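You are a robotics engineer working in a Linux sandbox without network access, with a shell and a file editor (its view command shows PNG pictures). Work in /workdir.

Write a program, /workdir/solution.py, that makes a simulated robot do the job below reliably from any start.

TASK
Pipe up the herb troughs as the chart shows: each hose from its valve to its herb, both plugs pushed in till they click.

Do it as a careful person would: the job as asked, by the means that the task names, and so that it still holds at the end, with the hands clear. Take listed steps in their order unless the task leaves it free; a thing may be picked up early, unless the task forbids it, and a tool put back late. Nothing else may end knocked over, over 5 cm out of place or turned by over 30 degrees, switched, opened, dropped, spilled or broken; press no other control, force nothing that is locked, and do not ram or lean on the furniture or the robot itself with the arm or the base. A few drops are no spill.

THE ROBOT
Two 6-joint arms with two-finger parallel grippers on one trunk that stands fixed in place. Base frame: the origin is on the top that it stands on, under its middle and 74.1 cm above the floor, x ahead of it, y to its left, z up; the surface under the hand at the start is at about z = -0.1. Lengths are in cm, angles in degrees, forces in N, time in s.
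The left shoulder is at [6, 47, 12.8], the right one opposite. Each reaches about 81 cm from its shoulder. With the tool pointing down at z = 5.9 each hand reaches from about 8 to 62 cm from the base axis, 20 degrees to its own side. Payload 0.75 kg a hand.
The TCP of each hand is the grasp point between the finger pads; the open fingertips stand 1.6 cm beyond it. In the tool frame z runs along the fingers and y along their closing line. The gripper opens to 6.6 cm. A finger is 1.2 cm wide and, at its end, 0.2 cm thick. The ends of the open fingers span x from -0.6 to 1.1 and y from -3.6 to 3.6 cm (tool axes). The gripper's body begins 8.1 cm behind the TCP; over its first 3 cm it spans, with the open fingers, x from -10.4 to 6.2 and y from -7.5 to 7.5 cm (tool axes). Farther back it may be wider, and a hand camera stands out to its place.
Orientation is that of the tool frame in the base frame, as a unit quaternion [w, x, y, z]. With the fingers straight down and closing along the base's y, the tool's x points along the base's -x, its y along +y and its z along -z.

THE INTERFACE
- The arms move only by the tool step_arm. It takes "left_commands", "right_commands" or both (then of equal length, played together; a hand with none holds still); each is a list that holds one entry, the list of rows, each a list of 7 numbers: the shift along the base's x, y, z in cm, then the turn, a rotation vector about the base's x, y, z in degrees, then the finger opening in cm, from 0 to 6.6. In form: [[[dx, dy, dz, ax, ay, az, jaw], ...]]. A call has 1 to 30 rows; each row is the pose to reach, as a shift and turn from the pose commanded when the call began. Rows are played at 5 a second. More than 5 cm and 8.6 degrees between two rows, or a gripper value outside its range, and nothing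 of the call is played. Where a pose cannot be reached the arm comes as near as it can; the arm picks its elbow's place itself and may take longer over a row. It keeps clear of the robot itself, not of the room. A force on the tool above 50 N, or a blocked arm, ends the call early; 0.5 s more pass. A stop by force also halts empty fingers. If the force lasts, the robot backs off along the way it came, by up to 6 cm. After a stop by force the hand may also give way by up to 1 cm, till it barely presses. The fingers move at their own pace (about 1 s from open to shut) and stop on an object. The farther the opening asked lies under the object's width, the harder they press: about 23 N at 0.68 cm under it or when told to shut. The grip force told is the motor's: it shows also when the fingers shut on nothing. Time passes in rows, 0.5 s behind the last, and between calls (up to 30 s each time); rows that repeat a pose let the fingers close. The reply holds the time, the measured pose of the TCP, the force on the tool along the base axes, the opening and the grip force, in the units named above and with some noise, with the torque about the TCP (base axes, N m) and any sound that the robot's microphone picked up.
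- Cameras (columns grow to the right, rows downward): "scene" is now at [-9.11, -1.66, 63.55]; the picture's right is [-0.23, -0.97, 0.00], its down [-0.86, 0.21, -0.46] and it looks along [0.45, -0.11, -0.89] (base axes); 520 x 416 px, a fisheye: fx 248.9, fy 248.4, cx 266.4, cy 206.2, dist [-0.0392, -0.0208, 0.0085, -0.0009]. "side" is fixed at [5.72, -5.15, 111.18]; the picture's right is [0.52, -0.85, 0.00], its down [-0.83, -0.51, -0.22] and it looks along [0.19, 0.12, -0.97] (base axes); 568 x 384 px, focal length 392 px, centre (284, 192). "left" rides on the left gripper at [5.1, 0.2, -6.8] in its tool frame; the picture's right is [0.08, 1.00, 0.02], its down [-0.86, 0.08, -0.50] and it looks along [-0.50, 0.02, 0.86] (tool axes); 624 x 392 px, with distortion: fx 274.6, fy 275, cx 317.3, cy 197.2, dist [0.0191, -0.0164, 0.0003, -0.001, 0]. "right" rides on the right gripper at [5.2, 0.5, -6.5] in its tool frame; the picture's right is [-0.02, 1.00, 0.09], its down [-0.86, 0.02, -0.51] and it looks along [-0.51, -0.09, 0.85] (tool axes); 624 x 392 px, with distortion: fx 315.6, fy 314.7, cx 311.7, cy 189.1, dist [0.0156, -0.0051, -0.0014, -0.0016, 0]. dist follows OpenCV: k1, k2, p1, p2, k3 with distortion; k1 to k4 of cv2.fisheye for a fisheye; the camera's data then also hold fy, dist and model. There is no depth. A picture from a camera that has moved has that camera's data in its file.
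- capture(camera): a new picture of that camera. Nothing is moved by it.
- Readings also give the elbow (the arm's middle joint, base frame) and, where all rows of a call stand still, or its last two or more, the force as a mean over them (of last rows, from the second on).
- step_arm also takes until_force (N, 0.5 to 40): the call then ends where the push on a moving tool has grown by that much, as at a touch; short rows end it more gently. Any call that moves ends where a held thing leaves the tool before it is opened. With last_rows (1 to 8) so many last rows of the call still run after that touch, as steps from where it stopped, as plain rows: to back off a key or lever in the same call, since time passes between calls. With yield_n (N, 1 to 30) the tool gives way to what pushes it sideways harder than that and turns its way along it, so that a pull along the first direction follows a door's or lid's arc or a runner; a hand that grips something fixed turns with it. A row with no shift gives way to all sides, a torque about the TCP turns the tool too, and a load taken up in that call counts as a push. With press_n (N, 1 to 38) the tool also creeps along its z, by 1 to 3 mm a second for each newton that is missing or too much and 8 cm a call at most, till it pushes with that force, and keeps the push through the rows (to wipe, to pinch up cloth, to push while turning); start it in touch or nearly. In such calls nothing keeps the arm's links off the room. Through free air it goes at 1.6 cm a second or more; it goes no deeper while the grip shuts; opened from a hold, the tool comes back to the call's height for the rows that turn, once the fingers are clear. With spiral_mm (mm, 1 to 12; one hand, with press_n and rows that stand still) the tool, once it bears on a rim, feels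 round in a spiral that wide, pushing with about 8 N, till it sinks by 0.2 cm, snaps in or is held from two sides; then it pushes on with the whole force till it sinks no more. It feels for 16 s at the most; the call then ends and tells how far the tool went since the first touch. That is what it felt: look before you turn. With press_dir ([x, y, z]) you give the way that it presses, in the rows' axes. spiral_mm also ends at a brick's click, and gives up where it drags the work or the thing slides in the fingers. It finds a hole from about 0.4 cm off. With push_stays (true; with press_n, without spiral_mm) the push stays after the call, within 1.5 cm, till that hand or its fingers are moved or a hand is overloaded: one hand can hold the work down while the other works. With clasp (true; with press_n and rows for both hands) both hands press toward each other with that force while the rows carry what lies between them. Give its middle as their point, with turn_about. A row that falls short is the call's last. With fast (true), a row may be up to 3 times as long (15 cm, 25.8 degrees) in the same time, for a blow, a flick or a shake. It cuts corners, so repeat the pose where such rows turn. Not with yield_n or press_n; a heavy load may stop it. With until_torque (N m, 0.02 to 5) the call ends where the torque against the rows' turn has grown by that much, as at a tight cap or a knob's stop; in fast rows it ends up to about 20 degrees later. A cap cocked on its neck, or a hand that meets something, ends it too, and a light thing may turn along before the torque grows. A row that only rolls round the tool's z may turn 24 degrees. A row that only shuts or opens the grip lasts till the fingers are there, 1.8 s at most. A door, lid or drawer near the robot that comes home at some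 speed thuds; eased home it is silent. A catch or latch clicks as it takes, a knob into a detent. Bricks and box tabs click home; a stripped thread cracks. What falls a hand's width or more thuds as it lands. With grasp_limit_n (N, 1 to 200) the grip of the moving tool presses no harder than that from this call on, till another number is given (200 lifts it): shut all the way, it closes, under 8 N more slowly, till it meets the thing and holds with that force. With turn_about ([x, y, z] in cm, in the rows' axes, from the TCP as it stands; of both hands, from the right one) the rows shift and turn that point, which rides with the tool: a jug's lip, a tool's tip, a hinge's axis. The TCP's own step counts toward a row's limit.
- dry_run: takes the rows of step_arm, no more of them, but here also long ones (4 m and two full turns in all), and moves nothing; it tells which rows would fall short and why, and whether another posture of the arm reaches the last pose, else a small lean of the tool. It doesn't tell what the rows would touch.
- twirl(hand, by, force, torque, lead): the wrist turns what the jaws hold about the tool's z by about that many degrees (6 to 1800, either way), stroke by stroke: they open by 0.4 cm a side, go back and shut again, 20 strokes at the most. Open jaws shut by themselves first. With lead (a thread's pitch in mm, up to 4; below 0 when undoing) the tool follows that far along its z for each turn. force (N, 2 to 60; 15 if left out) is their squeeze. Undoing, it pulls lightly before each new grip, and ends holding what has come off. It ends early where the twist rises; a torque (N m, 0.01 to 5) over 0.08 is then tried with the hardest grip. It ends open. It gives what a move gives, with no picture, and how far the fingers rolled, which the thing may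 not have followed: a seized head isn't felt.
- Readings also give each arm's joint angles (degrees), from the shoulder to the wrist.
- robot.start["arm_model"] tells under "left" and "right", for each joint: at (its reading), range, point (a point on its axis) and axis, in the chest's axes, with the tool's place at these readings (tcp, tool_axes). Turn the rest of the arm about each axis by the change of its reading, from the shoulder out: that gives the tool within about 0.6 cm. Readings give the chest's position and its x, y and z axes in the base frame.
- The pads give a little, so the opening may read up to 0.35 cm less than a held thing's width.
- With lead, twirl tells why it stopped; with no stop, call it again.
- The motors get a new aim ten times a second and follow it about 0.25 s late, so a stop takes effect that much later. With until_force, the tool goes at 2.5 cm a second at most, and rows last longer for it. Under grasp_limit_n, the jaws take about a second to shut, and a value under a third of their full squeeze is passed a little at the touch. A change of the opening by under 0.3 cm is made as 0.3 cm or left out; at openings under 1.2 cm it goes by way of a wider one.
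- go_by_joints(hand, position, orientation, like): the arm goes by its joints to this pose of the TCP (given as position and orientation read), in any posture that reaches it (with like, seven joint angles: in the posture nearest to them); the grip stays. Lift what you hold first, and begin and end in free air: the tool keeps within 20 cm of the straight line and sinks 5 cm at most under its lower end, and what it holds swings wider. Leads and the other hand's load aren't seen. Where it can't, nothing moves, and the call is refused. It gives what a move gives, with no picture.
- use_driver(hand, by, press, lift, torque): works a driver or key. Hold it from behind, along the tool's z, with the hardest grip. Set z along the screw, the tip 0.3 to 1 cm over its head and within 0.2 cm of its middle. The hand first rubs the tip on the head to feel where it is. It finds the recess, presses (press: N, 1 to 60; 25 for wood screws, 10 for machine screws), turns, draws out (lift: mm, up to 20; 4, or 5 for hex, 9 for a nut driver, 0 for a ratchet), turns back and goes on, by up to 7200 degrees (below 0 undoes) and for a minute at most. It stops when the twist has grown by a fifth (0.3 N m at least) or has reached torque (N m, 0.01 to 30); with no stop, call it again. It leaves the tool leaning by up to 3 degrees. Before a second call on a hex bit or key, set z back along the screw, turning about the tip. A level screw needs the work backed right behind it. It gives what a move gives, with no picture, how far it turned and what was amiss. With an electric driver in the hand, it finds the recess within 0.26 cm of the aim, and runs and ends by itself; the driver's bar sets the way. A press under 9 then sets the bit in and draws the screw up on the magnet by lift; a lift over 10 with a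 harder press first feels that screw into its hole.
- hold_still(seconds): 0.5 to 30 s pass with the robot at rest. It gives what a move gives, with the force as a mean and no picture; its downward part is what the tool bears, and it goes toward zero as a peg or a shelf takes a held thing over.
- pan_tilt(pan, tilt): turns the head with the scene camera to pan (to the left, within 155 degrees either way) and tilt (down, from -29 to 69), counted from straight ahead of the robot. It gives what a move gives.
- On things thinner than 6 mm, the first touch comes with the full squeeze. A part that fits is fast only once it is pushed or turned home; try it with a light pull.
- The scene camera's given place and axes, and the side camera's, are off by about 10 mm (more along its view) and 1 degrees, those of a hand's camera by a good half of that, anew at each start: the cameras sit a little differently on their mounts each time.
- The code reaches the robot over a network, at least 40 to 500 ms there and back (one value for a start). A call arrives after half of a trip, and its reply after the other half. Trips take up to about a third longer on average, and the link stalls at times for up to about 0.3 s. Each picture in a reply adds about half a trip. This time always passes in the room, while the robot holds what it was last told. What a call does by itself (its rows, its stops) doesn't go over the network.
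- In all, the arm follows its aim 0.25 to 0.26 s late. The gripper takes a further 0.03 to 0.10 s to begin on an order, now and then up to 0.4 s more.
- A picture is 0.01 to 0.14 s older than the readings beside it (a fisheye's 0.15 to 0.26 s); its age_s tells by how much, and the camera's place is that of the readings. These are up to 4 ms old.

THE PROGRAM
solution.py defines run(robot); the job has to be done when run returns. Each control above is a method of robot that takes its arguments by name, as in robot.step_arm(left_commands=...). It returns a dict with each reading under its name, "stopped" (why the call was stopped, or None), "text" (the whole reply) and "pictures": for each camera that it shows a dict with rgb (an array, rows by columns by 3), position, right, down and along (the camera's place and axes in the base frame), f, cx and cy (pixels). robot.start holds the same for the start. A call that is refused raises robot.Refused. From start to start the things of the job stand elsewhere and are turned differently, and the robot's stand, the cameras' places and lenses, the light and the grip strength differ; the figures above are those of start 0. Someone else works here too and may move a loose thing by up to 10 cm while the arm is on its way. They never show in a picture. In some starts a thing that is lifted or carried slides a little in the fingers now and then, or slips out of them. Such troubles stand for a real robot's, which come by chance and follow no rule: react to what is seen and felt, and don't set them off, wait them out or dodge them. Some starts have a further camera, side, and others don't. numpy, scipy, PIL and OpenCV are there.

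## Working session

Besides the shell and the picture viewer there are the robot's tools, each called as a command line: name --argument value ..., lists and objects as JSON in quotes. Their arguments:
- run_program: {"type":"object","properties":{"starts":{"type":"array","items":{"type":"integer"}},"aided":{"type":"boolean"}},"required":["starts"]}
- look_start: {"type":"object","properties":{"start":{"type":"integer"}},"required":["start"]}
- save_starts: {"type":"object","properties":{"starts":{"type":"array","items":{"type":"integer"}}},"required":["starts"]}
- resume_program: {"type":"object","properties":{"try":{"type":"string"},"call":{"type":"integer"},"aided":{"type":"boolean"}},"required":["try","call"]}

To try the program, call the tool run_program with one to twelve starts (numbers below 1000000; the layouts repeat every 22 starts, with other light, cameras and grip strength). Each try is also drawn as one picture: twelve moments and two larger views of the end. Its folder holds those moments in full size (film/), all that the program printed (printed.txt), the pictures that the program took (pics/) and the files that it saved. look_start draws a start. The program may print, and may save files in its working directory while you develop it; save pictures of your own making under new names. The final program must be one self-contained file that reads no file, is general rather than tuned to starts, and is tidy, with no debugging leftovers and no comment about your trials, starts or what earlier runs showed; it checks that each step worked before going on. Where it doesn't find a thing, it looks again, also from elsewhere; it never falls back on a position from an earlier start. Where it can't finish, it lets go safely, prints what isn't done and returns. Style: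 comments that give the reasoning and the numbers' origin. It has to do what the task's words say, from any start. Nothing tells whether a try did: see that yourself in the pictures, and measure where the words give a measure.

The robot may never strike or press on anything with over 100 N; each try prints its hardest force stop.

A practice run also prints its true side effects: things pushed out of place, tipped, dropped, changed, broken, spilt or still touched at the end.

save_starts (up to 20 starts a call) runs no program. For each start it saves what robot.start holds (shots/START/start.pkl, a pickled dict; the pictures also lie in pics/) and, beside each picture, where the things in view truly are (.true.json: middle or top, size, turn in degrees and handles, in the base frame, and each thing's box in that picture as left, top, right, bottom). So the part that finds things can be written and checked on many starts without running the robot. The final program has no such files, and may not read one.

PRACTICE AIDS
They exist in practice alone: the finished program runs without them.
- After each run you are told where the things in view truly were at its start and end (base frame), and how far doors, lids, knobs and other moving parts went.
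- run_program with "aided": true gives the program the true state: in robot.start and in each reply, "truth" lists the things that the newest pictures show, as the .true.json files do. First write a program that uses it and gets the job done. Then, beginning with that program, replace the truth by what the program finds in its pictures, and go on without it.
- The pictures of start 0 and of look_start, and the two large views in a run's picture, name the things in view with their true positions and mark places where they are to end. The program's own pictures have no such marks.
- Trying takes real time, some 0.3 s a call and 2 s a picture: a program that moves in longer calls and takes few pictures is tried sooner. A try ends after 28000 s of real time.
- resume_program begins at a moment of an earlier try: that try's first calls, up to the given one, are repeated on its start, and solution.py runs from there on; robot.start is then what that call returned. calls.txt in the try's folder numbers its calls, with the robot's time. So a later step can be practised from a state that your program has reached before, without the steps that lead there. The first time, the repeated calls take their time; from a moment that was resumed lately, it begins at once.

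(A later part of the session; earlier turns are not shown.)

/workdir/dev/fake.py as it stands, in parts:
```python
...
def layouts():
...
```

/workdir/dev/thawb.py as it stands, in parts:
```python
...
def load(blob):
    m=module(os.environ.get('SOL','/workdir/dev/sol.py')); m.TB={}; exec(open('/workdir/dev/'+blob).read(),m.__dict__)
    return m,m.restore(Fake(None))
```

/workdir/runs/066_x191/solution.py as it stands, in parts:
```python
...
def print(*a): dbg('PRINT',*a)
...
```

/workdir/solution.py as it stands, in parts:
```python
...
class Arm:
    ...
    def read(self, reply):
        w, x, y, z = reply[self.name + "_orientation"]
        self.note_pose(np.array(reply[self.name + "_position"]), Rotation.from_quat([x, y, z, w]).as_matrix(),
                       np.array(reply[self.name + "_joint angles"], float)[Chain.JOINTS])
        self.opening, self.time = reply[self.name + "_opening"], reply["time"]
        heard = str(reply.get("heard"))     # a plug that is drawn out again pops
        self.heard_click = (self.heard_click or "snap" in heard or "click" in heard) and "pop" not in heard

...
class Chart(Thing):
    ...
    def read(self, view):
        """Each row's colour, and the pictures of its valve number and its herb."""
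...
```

run_program --starts '[198,199,200,201,202,203,204,205,206,207]'

```text
start 198: the program ran to its end; ended at 1375 s after 775 calls; force stops 0; side effects: none; picture: runs/067_start198/film.png
truly, at the start (base frame, cm): drip hose with red plugs middle [32.0, 39.8, 0.2]; red hose plug middle [40.9, 47.8, 0.6], turned -75.0 degrees; red hose plug middle [44.0, 41.6, 0.6], turned -50.0 degrees; drip hose with blue plugs middle [12.9, 17.9, 0.2]; blue hose plug middle [25.2, 15.7, 0.6], turned -122.0 degrees; blue hose plug middle [19.5, 6.4, 0.6], turned -144.0 degrees; drip hose with yellow plugs middle [24.1, -12.9, 0.2]; yellow hose plug middle [34.0, -5.9, 0.6], turned -76.0 degrees; yellow hose plug middle [36.7, -13.4, 0.6], turned -77.0 degrees; drip hose with white plugs middle [18.5, -4.2, 0.2]; white hose plug middle [31.3, -4.0, 0.7], turned -99.0 degrees; white hose plug middle [28.3, -6.2, 0.6], turned -74.0 degrees; drip hose with orange plugs middle [18.0, -26.5, 0.2]; orange hose plug middle [32.3, -25.1, 0.6], turned -123.0 degrees; orange hose plug middle [23.1, -39.7, 0.6], turned -119.0 degrees; short herb trough middle [42.9, 21.0, 6.1], turned -151.0 degrees
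truly, at the end (base frame, cm): drip hose with red plugs middle [30.8, 18.6, 2.1]; red hose plug middle [36.3, 24.1, 4.4], turned -151.0 degrees; red hose plug middle [44.0, 7.5, 4.4], turned -108.0 degrees; drip hose with blue plugs middle [35.3, 17.5, 2.0]; blue hose plug middle [43.6, 28.1, 4.4], turned -148.0 degrees; blue hose plug middle [41.7, 0.4, 4.4], turned -110.0 degrees; drip hose with yellow plugs middle [32.6, -10.1, 2.7]; yellow hose plug middle [42.9, 3.8, 4.4], turned -105.0 degrees; yellow hose plug middle [38.3, -24.5, 4.4], turned -62.0 degrees; drip hose with white plugs middle [32.6, -17.6, 2.7]; white hose plug middle [40.5, -3.3, 4.4], turned -106.0 degrees; white hose plug middle [41.8, -31.1, 4.4], turned -63.0 degrees; drip hose with orange plugs middle [35.3, -23.2, 4.1]; orange hose plug middle [39.3, -6.8, 4.4], turned -106.0 degrees; orange hose plug middle [45.5, -37.6, 4.4], turned -63.0 degrees; long herb trough middle [47.0, -28.3, 6.4], turned -61.0 degrees
the orange plug at the valve block: another hose has got between the fingers
All hoses are connected.

start 199: the program ran to its end; ended at 1306 s after 741 calls; force stops 0; side effects: none; picture: runs/067_start199/film.png
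truly, at the start (base frame, cm): drip hose with red plugs middle [28.0, 37.4, 0.0]; red hose plug middle [35.2, 47.6, 0.4], turned -60.0 degrees; red hose plug middle [38.7, 41.8, 0.4], turned -36.0 degrees; drip hose with blue plugs middle [17.0, 3.8, 0.2]; blue hose plug middle [21.4, 16.1, 0.4], turned -52.0 degrees; blue hose plug middle [30.7, 3.9, 0.6], turned -86.0 degrees; drip hose with yellow plugs middle [29.7, 3.2, 0.2]; yellow hose plug middle [40.8, 9.7, 0.4], turned -83.0 degrees; yellow hose plug middle [42.0, -0.6, 0.4], turned -84.0 degrees; drip hose with white plugs middle [27.6, 0.0, 0.3]; white hose plug middle [40.1, 4.8, 0.4], turned -102.0 degrees; white hose plug middle [38.5, -5.5, 0.4], turned -99.0 degrees; drip hose with orange plugs middle [28.0, -32.3, 0.0]; orange hose plug middle [36.5, -20.8, 0.4], turned -66.0 degrees; orange hose plug middle [41.7, -40.2, 0.4], turned -102.0 degrees; long herb trough middle [53.1, -19.7, 6.1], turned -72.0 degrees
truly, at the end (base frame, cm): drip hose with red plugs middle [40.2, 14.5, 3.5]; red hose plug middle [39.8, 23.9, 4.2], turned -85.0 degrees; red hose plug middle [51.0, 15.3, 4.2], turned -85.0 degrees; drip hose with blue plugs middle [37.0, 16.7, 1.6]; blue hose plug middle [39.2, 32.3, 4.1], turned -84.0 degrees; blue hose plug middle [51.5, 7.9, 4.1], turned -88.0 degrees; drip hose with yellow plugs middle [38.8, -1.3, 2.1]; yellow hose plug middle [51.3, 11.6, 4.2], turned -86.0 degrees; yellow hose plug middle [45.1, -14.3, 4.1], turned -74.0 degrees; drip hose with white plugs middle [40.1, -9.5, 2.1]; white hose plug middle [51.8, 4.0, 4.1], turned -85.0 degrees; white hose plug middle [47.4, -21.5, 4.1], turned -74.0 degrees; drip hose with orange plugs middle [41.9, -14.7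, 2.8]; orange hose plug middle [52.1, 0.3, 4.1], turned -84.0 degrees; orange hose plug middle [49.9, -28.6, 4.2], turned -73.0 degrees; short herb trough middle [45.4, 28.5, 5.9], turned -86.0 degrees
the blue plug at the short trough: another hose has got between the fingers
All hoses are connected.

start 200: the program ran to its end; ended at 1122 s after 662 calls; force stops 0; side effects: none; picture: runs/067_start200/film.png
truly, at the start (base frame, cm): drip hose with red plugs middle [15.0, 21.9, -0.2]; red hose plug middle [26.4, 28.2, 0.0], turned -84.0 degrees; red hose plug middle [26.9, 14.9, 0.1], turned -108.0 degrees; drip hose with blue plugs middle [26.5, 14.4, -0.3]; blue hose plug middle [36.8, 18.5, 0.0], turned -91.0 degrees; blue hose plug middle [39.1, 14.4, 0.0], turned -69.0 degrees; drip hose with yellow plugs middle [23.2, 3.3, -0.3]; yellow hose plug middle [35.9, 5.2, 0.0], turned -107.0 degrees; yellow hose plug middle [33.4, -4.7, 0.0], turned -105.0 degrees; drip hose with white plugs middle [27.6, -24.9, -0.2]; white hose plug middle [32.6, -12.3, 0.0], turned -49.0 degrees; white hose plug middle [42.9, -26.9, 0.0], turned -71.0 degrees; drip hose with orange plugs middle [25.5, -38.7, -0.3]; orange hose plug middle [32.3, -25.9, 0.0], turned -54.0 degrees; orange hose plug middle [39.4, -41.0, 0.0], turned -71.0 degrees; valve block middle [53.9, 0.4, 4.1], turned -90.0 degrees
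truly, at the end (base frame, cm): drip hose with red plugs middle [36.6, 12.5, 1.7]; red hose plug middle [48.3, 18.4, 3.9], turned -81.0 degrees; red hose plug middle [47.9, 8.1, 3.9], turned -90.0 degrees; drip hose with blue plugs middle [37.6, 13.1, 1.7]; blue hose plug middle [47.1, 27.0, 3.9], turned -80.0 degrees; drip hose with yellow plugs middle [37.2, -7.2, 1.7]; yellow hose plug middle [48.0, 4.2, 3.9], turned -88.0 degrees; yellow hose plug middle [47.3, -20.2, 3.9], turned -102.0 degrees; drip hose with white plugs middle [36.6, -14.1, 1.6]; white hose plug middle [47.9, -3.6, 3.9], turned -89.0 degrees; white hose plug middle [45.8, -27.7, 3.9], turned -103.0 degrees; drip hose with orange plugs middle [36.4, -20.3, 1.6]; orange hose plug middle [48.0, -7.5, 3.9], turned -88.0 degrees; orange hose plug middle [44.2, -35.3, 3.9], turned -103.0 degrees; long herb trough middle [51.7, -29.0, 6.0], turned -101.0 degrees; short herb trough middle [53.7, 23.7, 5.7], turned -82.0 degrees
All hoses are connected.

start 201: the program ran to its end; ended at 1266 s after 718 calls; force stops 0; side effects: none; picture: runs/067_start201/film.png
truly, at the start (base frame, cm): drip hose with red plugs middle [25.8, 34.1, 0.1]; red hose plug middle [38.0, 33.7, 0.4], turned -116.0 degrees; red hose plug middle [36.1, 28.8, 0.4], turned -90.0 degrees; drip hose with blue plugs middle [21.4, -1.7, 0.1]; blue hose plug middle [30.2, 7.6, 0.4], turned -67.0 degrees; blue hose plug middle [34.3, -1.9, 0.4], turned -67.0 degrees; drip hose with yellow plugs middle [29.8, 2.5, 0.4]; yellow hose plug middle [41.9, 7.6, 0.4], turned -97.0 degrees; yellow hose plug middle [40.6, -2.8, 0.4], turned -97.0 degrees; drip hose with white plugs middle [25.2, -18.5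, 0.1]; white hose plug middle [36.1, -12.3, 0.4], turned -85.0 degrees; white hose plug middle [37.5, -21.1, 0.4], turned -77.0 degrees; drip hose with orange plugs middle [28.9, -39.1, 0.1]; orange hose plug middle [39.1, -32.1, 0.4], turned -75.0 degrees; orange hose plug middle [40.6, -37.8, 0.4], turned -61.0 degrees; short herb trough middle [46.8, 27.3, 6.0], turned -104.0 degrees
truly, at the end (base frame, cm): drip hose with red plugs middle [32.4, 14.1, 1.9]; red hose plug middle [39.9, 24.6, 4.2], turned -102.0 degrees; red hose plug middle [45.7, 6.3, 4.2], turned -76.0 degrees; drip hose with blue plugs middle [38.7, 15.4, 4.2]; blue hose plug middle [42.2, 32.8, 4.3], turned -104.0 degrees; blue hose plug middle [47.8, -1.0, 4.3], turned -77.0 degrees; drip hose with yellow plugs middle [35.8, -9.3, 2.0]; yellow hose plug middle [46.8, 2.5, 4.2], turned -74.0 degrees; yellow hose plug middle [46.3, -18.4, 4.3], turned -100.0 degrees; drip hose with white plugs middle [36.4, -15.1, 1.9]; white hose plug middle [48.9, -4.7, 4.2], turned -74.0 degrees; white hose plug middle [45.2, -25.9, 4.2], turned -100.0 degrees; drip hose with orange plugs middle [36.8, -20.1, 2.4]; orange hose plug middle [50.0, -8.4, 4.2], turned -74.0 degrees; orange hose plug middle [44.0, -33.4, 4.3], turned -101.0 degrees; short herb trough middle [46.8, 27.3, 6.0], turned -104.0 degrees
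All hoses are connected.

start 202: the program ran to its end; ended at 1535 s after 732 calls; force stops 0; side effects: none; picture: runs/067_start202/film.png
truly, at the start (base frame, cm): drip hose with red plugs middle [19.4, 29.5, -0.3]; red hose plug middle [27.6, 41.3, 0.1], turned -61.0 degrees; red hose plug middle [32.7, 25.9, 0.1], turned -70.0 degrees; drip hose with blue plugs middle [20.6, 10.1, -0.1]; blue hose plug middle [32.7, 10.6, 0.1], turned -114.0 degrees; blue hose plug middle [31.0, 3.4, 0.1], turned -98.0 degrees; drip hose with yellow plugs middle [24.9, 0.8, -0.3]; yellow hose plug middle [36.5, 6.4, 0.1], turned -88.0 degrees; yellow hose plug middle [36.9, -4.0, 0.1], turned -88.0 degrees; drip hose with white plugs middle [24.1, -22.4, -0.3]; white hose plug middle [27.4, -9.2, 0.1], turned -43.0 degrees; white hose plug middle [38.0, -20.1, 0.1], turned -59.0 degrees; drip hose with orange plugs middle [28.4, -35.2, -0.3]; orange hose plug middle [40.2, -30.3, 0.1], turned -97.0 degrees; orange hose plug middle [40.1, -39.8, 0.1], turned -85.0 degrees; short herb trough middle [48.3, 25.0, 5.7], turned -63.0 degrees
truly, at the end (base frame, cm): drip hose with red plugs middle [33.1, 10.3, 1.8]; red hose plug middle [44.9, 18.5, 3.9], turned -64.0 degrees; red hose plug middle [43.9, 5.0, 3.9], turned -85.0 degrees; drip hose with blue plugs middle [33.5, 9.8, 1.7]; blue hose plug middle [41.0, 26.1, 3.9], turned -62.0 degrees; blue hose plug middle [44.5, -2.5, 3.9], turned -87.0 degrees; drip hose with yellow plugs middle [35.6, -10.2, 1.8]; yellow hose plug middle [44.1, 1.2, 3.9], turned -84.0 degrees; yellow hose plug middle [48.4, -20.8, 3.9], turned -106.0 degrees; drip hose with white plugs middle [34.9, -17.5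, 1.8]; white hose plug middle [44.8, -6.5, 3.9], turned -84.0 degrees; white hose plug middle [46.3, -28.2, 3.9], turned -106.0 degrees; drip hose with orange plugs middle [34.5, -22.3, 1.8]; orange hose plug middle [45.1, -10.2, 3.9], turned -84.0 degrees; orange hose plug middle [44.4, -35.6, 3.9], turned -107.0 degrees; long herb trough middle [52.2, -29.8, 6.0], turned -105.0 degrees
All hoses are connected.

start 203: the program ran to its end; ended at 1338 s after 796 calls; force stops 0; side effects: none; picture: runs/067_start203/film.png
truly, at the start (base frame, cm): drip hose with red plugs middle [28.1, 27.2, 0.2]; red hose plug middle [39.3, 34.0, 0.6], turned -67.0 degrees; red hose plug middle [38.3, 28.8, 0.6], turned -48.0 degrees; drip hose with blue plugs middle [23.7, 13.6, 0.2]; blue hose plug middle [34.0, 18.4, 0.6], turned -99.0 degrees; blue hose plug middle [36.6, 11.3, 0.6], turned -76.0 degrees; drip hose with yellow plugs middle [26.1, -6.0, 0.2]; yellow hose plug middle [36.6, 2.1, 0.6], turned -77.0 degrees; yellow hose plug middle [38.8, -10.5, 0.6], turned -86.0 degrees; drip hose with white plugs middle [22.7, -23.9, 0.2]; white hose plug middle [31.8, -15.3, 0.6], turned -73.0 degrees; white hose plug middle [35.9, -25.2, 0.6], turned -75.0 degrees; drip hose with orange plugs middle [31.5, -34.7, 0.2]; orange hose plug middle [42.6, -32.9, 0.6], turned -113.0 degrees; orange hose plug middle [43.4, -40.2, 0.6], turned -96.0 degrees; valve block middle [51.4, 1.7, 4.6], turned -85.0 degrees
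truly, at the end (base frame, cm): drip hose with red plugs middle [32.3, 13.6, 2.2]; red hose plug middle [43.1, 19.0, 4.5], turned -84.0 degrees; red hose plug middle [44.6, 8.8, 4.4], turned -84.0 degrees; drip hose with blue plugs middle [33.8, 13.3, 2.7]; blue hose plug middle [42.3, 27.6, 4.4], turned -82.0 degrees; blue hose plug middle [45.2, 1.2, 4.5], turned -88.0 degrees; drip hose with yellow plugs middle [34.1, -10.4, 2.3]; yellow hose plug middle [45.0, 4.9, 4.4], turned -83.0 degrees; yellow hose plug middle [39.1, -23.5, 4.4], turned -50.0 degrees; drip hose with white plugs middle [35.7, -17.0, 4.6]; white hose plug middle [45.5, -2.7, 4.4], turned -84.0 degrees; white hose plug middle [44.3, -29.1, 4.5], turned -50.0 degrees; drip hose with orange plugs middle [39.6, -23.0, 2.2]; orange hose plug middle [45.7, -6.6, 4.5], turned -83.0 degrees; orange hose plug middle [49.4, -34.8, 4.5], turned -50.0 degrees; long herb trough middle [48.9, -25.2, 6.5], turned -48.0 degrees
All hoses are connected.

start 204: the program ran to its end; ended at 1540 s after 709 calls; force stops 0; side effects: none; picture: runs/067_start204/film.png
truly, at the start (base frame, cm): drip hose with red plugs middle [31.1, 31.3, -0.4]; red hose plug middle [44.3, 39.1, 0.0], turned -76.0 degrees; red hose plug middle [40.8, 24.2, 0.0], turned -75.0 degrees; drip hose with blue plugs middle [21.8, 9.8, -0.2]; blue hose plug middle [33.4, 16.2, 0.0], turned -73.0 degrees; blue hose plug middle [31.7, 6.6, 0.2], turned -101.0 degrees; drip hose with yellow plugs middle [31.4, 4.9, -0.3]; yellow hose plug middle [44.1, 6.9, 0.0], turned -105.0 degrees; yellow hose plug middle [41.5, -3.1, 0.0], turned -105.0 degrees; drip hose with white plugs middle [26.8, -20.4, -0.4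]; white hose plug middle [32.4, -9.2, 0.0], turned -43.0 degrees; white hose plug middle [39.9, -17.5, 0.0], turned -65.0 degrees; drip hose with orange plugs middle [24.7, -41.1, -0.4]; orange hose plug middle [23.6, -29.5, 0.0], turned -3.0 degrees; orange hose plug middle [30.8, -29.9, 0.0], turned -3.0 degrees; short herb trough middle [55.4, 23.8, 5.7], turned -115.0 degrees
truly, at the end (base frame, cm): drip hose with red plugs middle [36.8, 18.0, 1.6]; red hose plug middle [48.0, 22.5, 3.9], turned -115.0 degrees; red hose plug middle [47.3, 8.1, 3.9], turned -95.0 degrees; drip hose with blue plugs middle [41.3, 16.7, 2.8]; blue hose plug middle [51.8, 30.3, 3.9], turned -115.0 degrees; blue hose plug middle [46.6, 0.4, 3.9], turned -97.0 degrees; drip hose with yellow plugs middle [44.7, -7.8, 1.4]; yellow hose plug middle [46.9, 4.1, 3.9], turned -93.0 degrees; yellow hose plug middle [58.6, -20.8, 3.9], turned -149.0 degrees; drip hose with white plugs middle [39.5, -12.6, 1.5]; white hose plug middle [46.3, -3.6, 3.9], turned -93.0 degrees; white hose plug middle [51.8, -24.6, 3.9], turned -150.0 degrees; drip hose with orange plugs middle [35.8, -14.4, 1.5]; orange hose plug middle [46.1, -7.4, 3.9], turned -95.0 degrees; orange hose plug middle [45.0, -28.3, 3.9], turned -150.0 degrees; long herb trough middle [54.8, -29.9, 6.0], turned -151.0 degrees
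All hoses are connected.

start 205: the program ran to its end; ended at 1461 s after 793 calls; force stops 0; side effects: none; picture: runs/067_start205/film.png
truly, at the start (base frame, cm): drip hose with red plugs middle [22.6, 17.3, 0.3]; red hose plug middle [33.5, 24.0, 0.5], turned -82.0 degrees; red hose plug middle [34.9, 13.2, 0.5], turned -85.0 degrees; drip hose with blue plugs middle [26.1, 7.9, 0.3]; blue hose plug middle [37.4, 15.9, 0.5], turned -75.0 degrees; blue hose plug middle [37.5, 5.1, 0.6], turned -72.0 degrees; drip hose with yellow plugs middle [31.6, -3.8, 0.2]; yellow hose plug middle [44.2, -1.0, 0.5], turned -101.0 degrees; yellow hose plug middle [42.1, -11.2, 0.5], turned -101.0 degrees; drip hose with white plugs middle [21.7, -0.8, 0.5]; white hose plug middle [30.2, 9.9, 0.6], turned -74.0 degrees; white hose plug middle [35.2, -4.8, 0.6], turned -75.0 degrees; drip hose with orange plugs middle [25.3, -26.6, 0.2]; orange hose plug middle [33.5, -14.8, 0.5], turned -53.0 degrees; orange hose plug middle [37.3, -26.5, 0.5], turned -58.0 degrees; short herb trough middle [49.6, 29.6, 6.0], turned -117.0 degrees
truly, at the end (base frame, cm): drip hose with red plugs middle [34.8, 21.2, 2.6]; red hose plug middle [42.7, 28.0, 4.3], turned -115.0 degrees; red hose plug middle [48.7, 14.6, 4.2], turned -85.0 degrees; drip hose with blue plugs middle [39.4, 21.5, 2.0]; blue hose plug middle [46.3, 35.5, 4.3], turned -113.0 degrees; blue hose plug middle [49.4, 7.3, 4.3], turned -87.0 degrees; drip hose with yellow plugs middle [38.1, 1.0, 2.1]; yellow hose plug middle [49.1, 10.9, 4.3], turned -84.0 degrees; yellow hose plug middle [48.7, -9.9, 4.3], turned -104.0 degrees; drip hose with white plugs middle [37.6, -5.9, 2.3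]; white hose plug middle [49.7, 3.5, 4.3], turned -85.0 degrees; white hose plug middle [47.0, -17.2, 4.3], turned -104.0 degrees; drip hose with orange plugs middle [37.4, -10.9, 2.2]; orange hose plug middle [50.1, -0.3, 4.3], turned -83.0 degrees; orange hose plug middle [45.2, -24.4, 4.3], turned -105.0 degrees; short herb trough middle [49.8, 29.3, 6.0], turned -115.0 degrees
the red plug at the valve block: the fingers do not get round the plug
the white plug at the valve block: the plug sits badly in the fingers
All hoses are connected.

start 206: the program ran to its end; ended at 1353 s after 700 calls; force stops 0; side effects: none; picture: runs/067_start206/film.png
truly, at the start (base frame, cm): drip hose with red plugs middle [36.5, 38.6, -0.4]; red hose plug middle [47.1, 44.3, 0.0], turned -91.0 degrees; red hose plug middle [49.4, 33.4, 0.0], turned -91.0 degrees; drip hose with blue plugs middle [26.1, 19.5, -0.2]; blue hose plug middle [38.8, 19.9, 0.0], turned -114.0 degrees; blue hose plug middle [35.2, 9.9, 0.0], turned -114.0 degrees; drip hose with yellow plugs middle [27.3, 12.4, -0.4]; yellow hose plug middle [40.2, 12.8, 0.0], turned -112.0 degrees; yellow hose plug middle [36.3, 3.1, 0.0], turned -112.0 degrees; drip hose with white plugs middle [23.8, -15.5, -0.2]; white hose plug middle [33.4, -7.2, 0.0], turned -77.0 degrees; white hose plug middle [37.3, -19.9, 0.0], turned -90.0 degrees; drip hose with orange plugs middle [24.8, -28.3, -0.4]; orange hose plug middle [32.6, -15.7, 0.0], turned -48.0 degrees; orange hose plug middle [38.4, -33.4, 0.0], turned -86.0 degrees; valve block middle [51.4, -0.4, 4.0], turned -86.0 degrees
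truly, at the end (base frame, cm): drip hose with red plugs middle [34.5, 11.9, 1.6]; red hose plug middle [46.7, 17.9, 3.9], turned -89.0 degrees; red hose plug middle [44.9, 6.8, 3.9], turned -86.0 degrees; drip hose with blue plugs middle [36.3, 11.9, 2.2]; blue hose plug middle [46.5, 26.5, 3.9], turned -87.0 degrees; blue hose plug middle [45.4, -0.8, 3.9], turned -88.0 degrees; drip hose with yellow plugs middle [36.6, -8.6, 1.9]; yellow hose plug middle [45.2, 2.9, 3.9], turned -85.0 degrees; yellow hose plug middle [49.1, -20.3, 3.9], turned -111.0 degrees; drip hose with white plugs middle [35.5, -15.4, 1.7]; white hose plug middle [45.8, -4.7, 3.9], turned -85.0 degrees; white hose plug middle [46.4, -27.5, 3.9], turned -112.0 degrees; drip hose with orange plugs middle [34.8, -20.3, 1.5]; orange hose plug middle [46.1, -8.6, 3.9], turned -84.0 degrees; orange hose plug middle [43.7, -34.7, 3.9], turned -112.0 degrees; long herb trough middle [52.0, -29.7, 5.9], turned -111.0 degrees
All hoses are connected.

start 207: the program ran to its end; ended at 1443 s after 694 calls; force stops 0; side effects: none; picture: runs/067_start207/film.png
truly, at the start (base frame, cm): drip hose with red plugs middle [35.8, 40.5, -0.5]; red hose plug middle [50.0, 41.8, -0.1], turned -112.0 degrees; red hose plug middle [39.6, 25.8, -0.1], turned -146.0 degrees; drip hose with blue plugs middle [20.0, 19.1, -0.5]; blue hose plug middle [31.7, 20.6, -0.1], turned -112.0 degrees; blue hose plug middle [30.7, 11.5, -0.1], turned -102.0 degrees; drip hose with yellow plugs middle [32.6, 2.0, -0.4]; yellow hose plug middle [46.0, -1.1, -0.1], turned -137.0 degrees; yellow hose plug middle [37.1, -9.9, -0.1], turned -124.0 degrees; drip hose with white plugs middle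 [25.6, -8.9, -0.5]; white hose plug middle [35.9, -14.8, -0.1], turned -148.0 degrees; white hose plug middle [31.0, -20.2, -0.1], turned -129.0 degrees; drip hose with orange plugs middle [21.4, -32.7, -0.5]; orange hose plug middle [34.6, -34.1, -0.1], turned -115.0 degrees; orange hose plug middle [29.7, -40.1, -0.1], turned -99.0 degrees; short herb trough middle [53.3, 23.0, 5.3], turned -81.0 degrees
truly, at the end (base frame, cm): drip hose with red plugs middle [41.7, 6.9, 2.0]; red hose plug middle [48.2, 17.9, 3.6], turned -79.0 degrees; red hose plug middle [51.2, 2.6, 3.6], turned -77.0 degrees; drip hose with blue plugs middle [41.6, 9.1, 2.3]; blue hose plug middle [47.0, 26.1, 3.6], turned -79.0 degrees; blue hose plug middle [52.9, -4.6, 3.6], turned -78.0 degrees; drip hose with yellow plugs middle [38.4, -14.1, 1.3]; yellow hose plug middle [52.2, -1.0, 3.5], turned -77.0 degrees; yellow hose plug middle [42.9, -26.8, 3.6], turned -72.0 degrees; drip hose with white plugs middle [40.4, -21.3, 1.9]; white hose plug middle [53.9, -8.2, 3.6], turned -76.0 degrees; white hose plug middle [45.4, -33.8, 3.6], turned -71.0 degrees; drip hose with orange plugs middle [42.4, -26.5, 3.2]; orange hose plug middle [54.7, -11.9, 3.6], turned -75.0 degrees; orange hose plug middle [47.9, -40.7, 3.6], turned -72.0 degrees; long herb trough middle [50.9, -31.8, 5.6], turned -70.0 degrees
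All hoses are connected.
```

```bash
cd /workdir; cp solution.py dev/final_067.py; ls runs/067_start198 runs/067_start198/film; cat > dev/o_final.py <<'E'
import pickle,numpy as np,re,glob
LY=pickle.load(open('/workdir/dev/layouts.pkl','rb'))
P={198:"36.3 24.1 44.0 7.5 43.6 28.1 41.7 0.4 42.9 3.8 38.3 -24.5 40.5 -3.3 41.8 -31.1 39.3 -6.8 45.5 -37.6",
199:"39.8 23.9 51.0 15.3 39.2 32.3 51.5 7.9 51.3 11.6 45.1 -14.3 51.8 4.0 47.4 -21.5 52.1 0.3 49.9 -28.6",
200:"48.3 18.4 47.9 8.1 47.1 27.0 nan nan 48.0 4.2 47.3 -20.2 47.9 -3.6 45.8 -27.7 48.0 -7.5 44.2 -35.3",
201:"39.9 24.6 45.7 6.3 42.2 32.8 47.8 -1.0 46.8 2.5 46.3 -18.4 48.9 -4.7 45.2 -25.9 50.0 -8.4 44.0 -33.4",
202:"44.9 18.5 43.9 5.0 41.0 26.1 44.5 -2.5 44.1 1.2 48.4 -20.8 44.8 -6.5 46.3 -28.2 45.1 -10.2 44.4 -35.6",
203:"43.1 19.0 44.6 8.8 42.3 27.6 45.2 1.2 45.0 4.9 39.1 -23.5 45.5 -2.7 44.3 -29.1 45.7 -6.6 49.4 -34.8",
204:"48.0 22.5 47.3 8.1 51.8 30.3 46.6 0.4 46.9 4.1 58.6 -20.8 46.3 -3.6 51.8 -24.6 46.1 -7.4 45.0 -28.3",
205:"42.7 28.0 48.7 14.6 46.3 35.5 49.4 7.3 49.1 10.9 48.7 -9.9 49.7 3.5 47.0 -17.2 50.1 -0.3 45.2 -24.4",
206:"46.7 17.9 44.9 6.8 46.5 26.5 45.4 -0.8 45.2 2.9 49.1 -20.3 45.8 -4.7 46.4 -27.5 46.1 -8.6 43.7 -34.7",
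207:"48.2 17.9 51.2 2.6 47.0 26.1 52.9 -4.6 52.2 -1.0 42.9 -26.8 53.9 -8.2 45.4 -33.8 54.7 -11.9 47.9 -40.7"}
G={'s':([0,2],[-4.28,4.28]),'v':([1,4,3,6,8],[7.62,3.81,0,-3.81,-7.62]),'l':([5,7,9],[7.59,0,-7.59])}
for s,t in P.items():
    p=np.array(t.split(),float).reshape(-1,2)@[1,1j]; out=[]
    for b,(i,y) in G.items():
        z=p[i]; m=-6+1j*np.array(y); ok=np.isfinite(z); z,m=z[ok],m[ok]
        (a,c),*_=np.linalg.lstsq(np.c_[m,np.ones(len(m))],z,rcond=None); c0,y0,_=LY[s%22][b]
        out.append(f"{b}: off {abs(c-complex(*c0[:2])):.1f} cm {np.degrees(np.angle(a))-y0:+.0f} deg res {abs(a*m+c-z).max():.2f}")
    txt=''.join(open(f,errors='ignore').read() for f in glob.glob(f'/workdir/runs/067_start{s}/*.txt'))
    print(s,' | '.join(out),{k:len(re.findall(k,txt)) for k in('snap','thud','pop')})
E
python3 dev/o_final.py
```

```text
runs/067_start198:
calls.txt
film
film.png
pics
printed.txt
solution.py

runs/067_start198/film:
00_0s.png
01_42s.png
02_106s.png
03_167s.png
04_262s.png
05_412s.png
06_627s.png
07_766s.png
08_877s.png
09_1042s.png
10_1245s.png
11_1375s.png
198 s: off 0.1 cm -0 deg res 0.00 | v: off 0.2 cm -0 deg res 0.10 | l: off 0.1 cm -0 deg res 0.07 {'snap': 0, 'thud': 0, 'pop': 0}
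199 s: off 0.1 cm +0 deg res 0.00 | v: off 0.2 cm +0 deg res 0.09 | l: off 0.0 cm +1 deg res 0.07 {'snap': 0, 'thud': 0, 'pop': 0}
200 s: off 0.2 cm -0 deg res 0.00 | v: off 0.2 cm +0 deg res 0.06 | l: off 0.1 cm -1 deg res 0.05 {'snap': 0, 'thud': 0, 'pop': 0}
201 s: off 0.2 cm -2 deg res 0.00 | v: off 0.0 cm +0 deg res 0.10 | l: off 0.0 cm +0 deg res 0.03 {'snap': 0, 'thud': 0, 'pop': 0}
202 s: off 0.0 cm +0 deg res 0.00 | v: off 0.1 cm -0 deg res 0.10 | l: off 0.1 cm -0 deg res 0.07 {'snap': 0, 'thud': 0, 'pop': 0}
203 s: off 0.2 cm -1 deg res 0.00 | v: off 0.2 cm -1 deg res 0.09 | l: off 0.2 cm +0 deg res 0.05 {'snap': 0, 'thud': 0, 'pop': 0}
204 s: off 0.1 cm -1 deg res 0.00 | v: off 0.2 cm +1 deg res 0.10 | l: off 0.1 cm -0 deg res 0.03 {'snap': 0, 'thud': 0, 'pop': 0}
205 s: off 0.4 cm +1 deg res 0.00 | v: off 0.2 cm -1 deg res 0.10 | l: off 0.1 cm -1 deg res 0.05 {'snap': 0, 'thud': 0, 'pop': 0}
206 s: off 0.1 cm +0 deg res 0.00 | v: off 0.1 cm +0 deg res 0.11 | l: off 0.1 cm +0 deg res 0.00 {'snap': 0, 'thud': 0, 'pop': 0}
207 s: off 0.2 cm -1 deg res 0.00 | v: off 0.1 cm +1 deg res 0.09 | l: off 0.0 cm -0 deg res 0.03 {'snap': 0, 'thud': 0, 'pop': 0}
```

View /workdir/runs/067_start200/film.png

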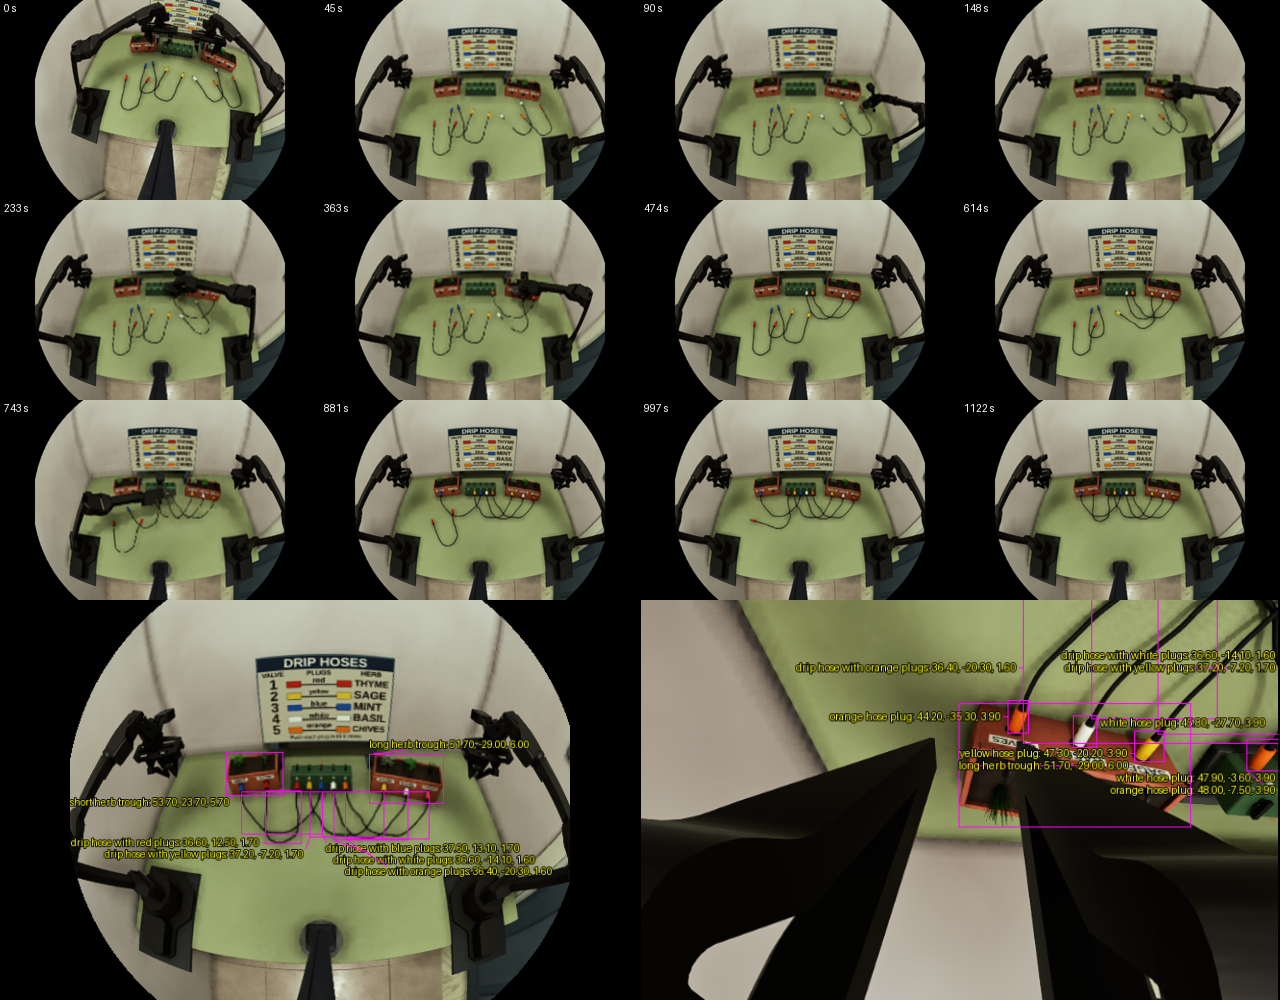

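```bash
cd /workdir; python3 - <<'E'
import glob,cv2,numpy as np
T=[]
for s in range(198,208):
    f=sorted(glob.glob(f'runs/067_start{s}/film/*.png'))[-1]; im=cv2.imread(f); h,w=im.shape[:2]
    c=cv2.resize(im[int(h*.08):int(h*.68),int(w*.22):int(w*.82)],(500,400),interpolation=cv2.INTER_CUBIC)
    cv2.putText(c,str(s),(5,20),0,.7,(0,0,255),2); T.append(c)
T+=[T[0]*0]*2
cv2.imwrite('view/ends.png',np.vstack([np.hstack(T[i:i+4]) for i in (0,4,8)]))
E
tail -3 runs/067_start198/calls.txt; cmp solution.py runs/067_start207/solution.py && echo same; grep -n -i -E "start [0-9]|trial|earlier run|runs? showed|layout|TODO|debug" solution.py
```

```text
773 1373.5 s step_arm
774 1374.3 s go_by_joints
775 1374.4 s capture
same
659:            trials = rng.multivariate_normal(np.zeros(6), scatter, 1500)
660:            shifts = np.moveaxis(jac @ ways.T @ trials.T, -1, 0)
666:            score = -0.1 * norm(self.z + trials @ ways) ** 2
672:            best = trials[np.argsort(-score)[:50]]
```

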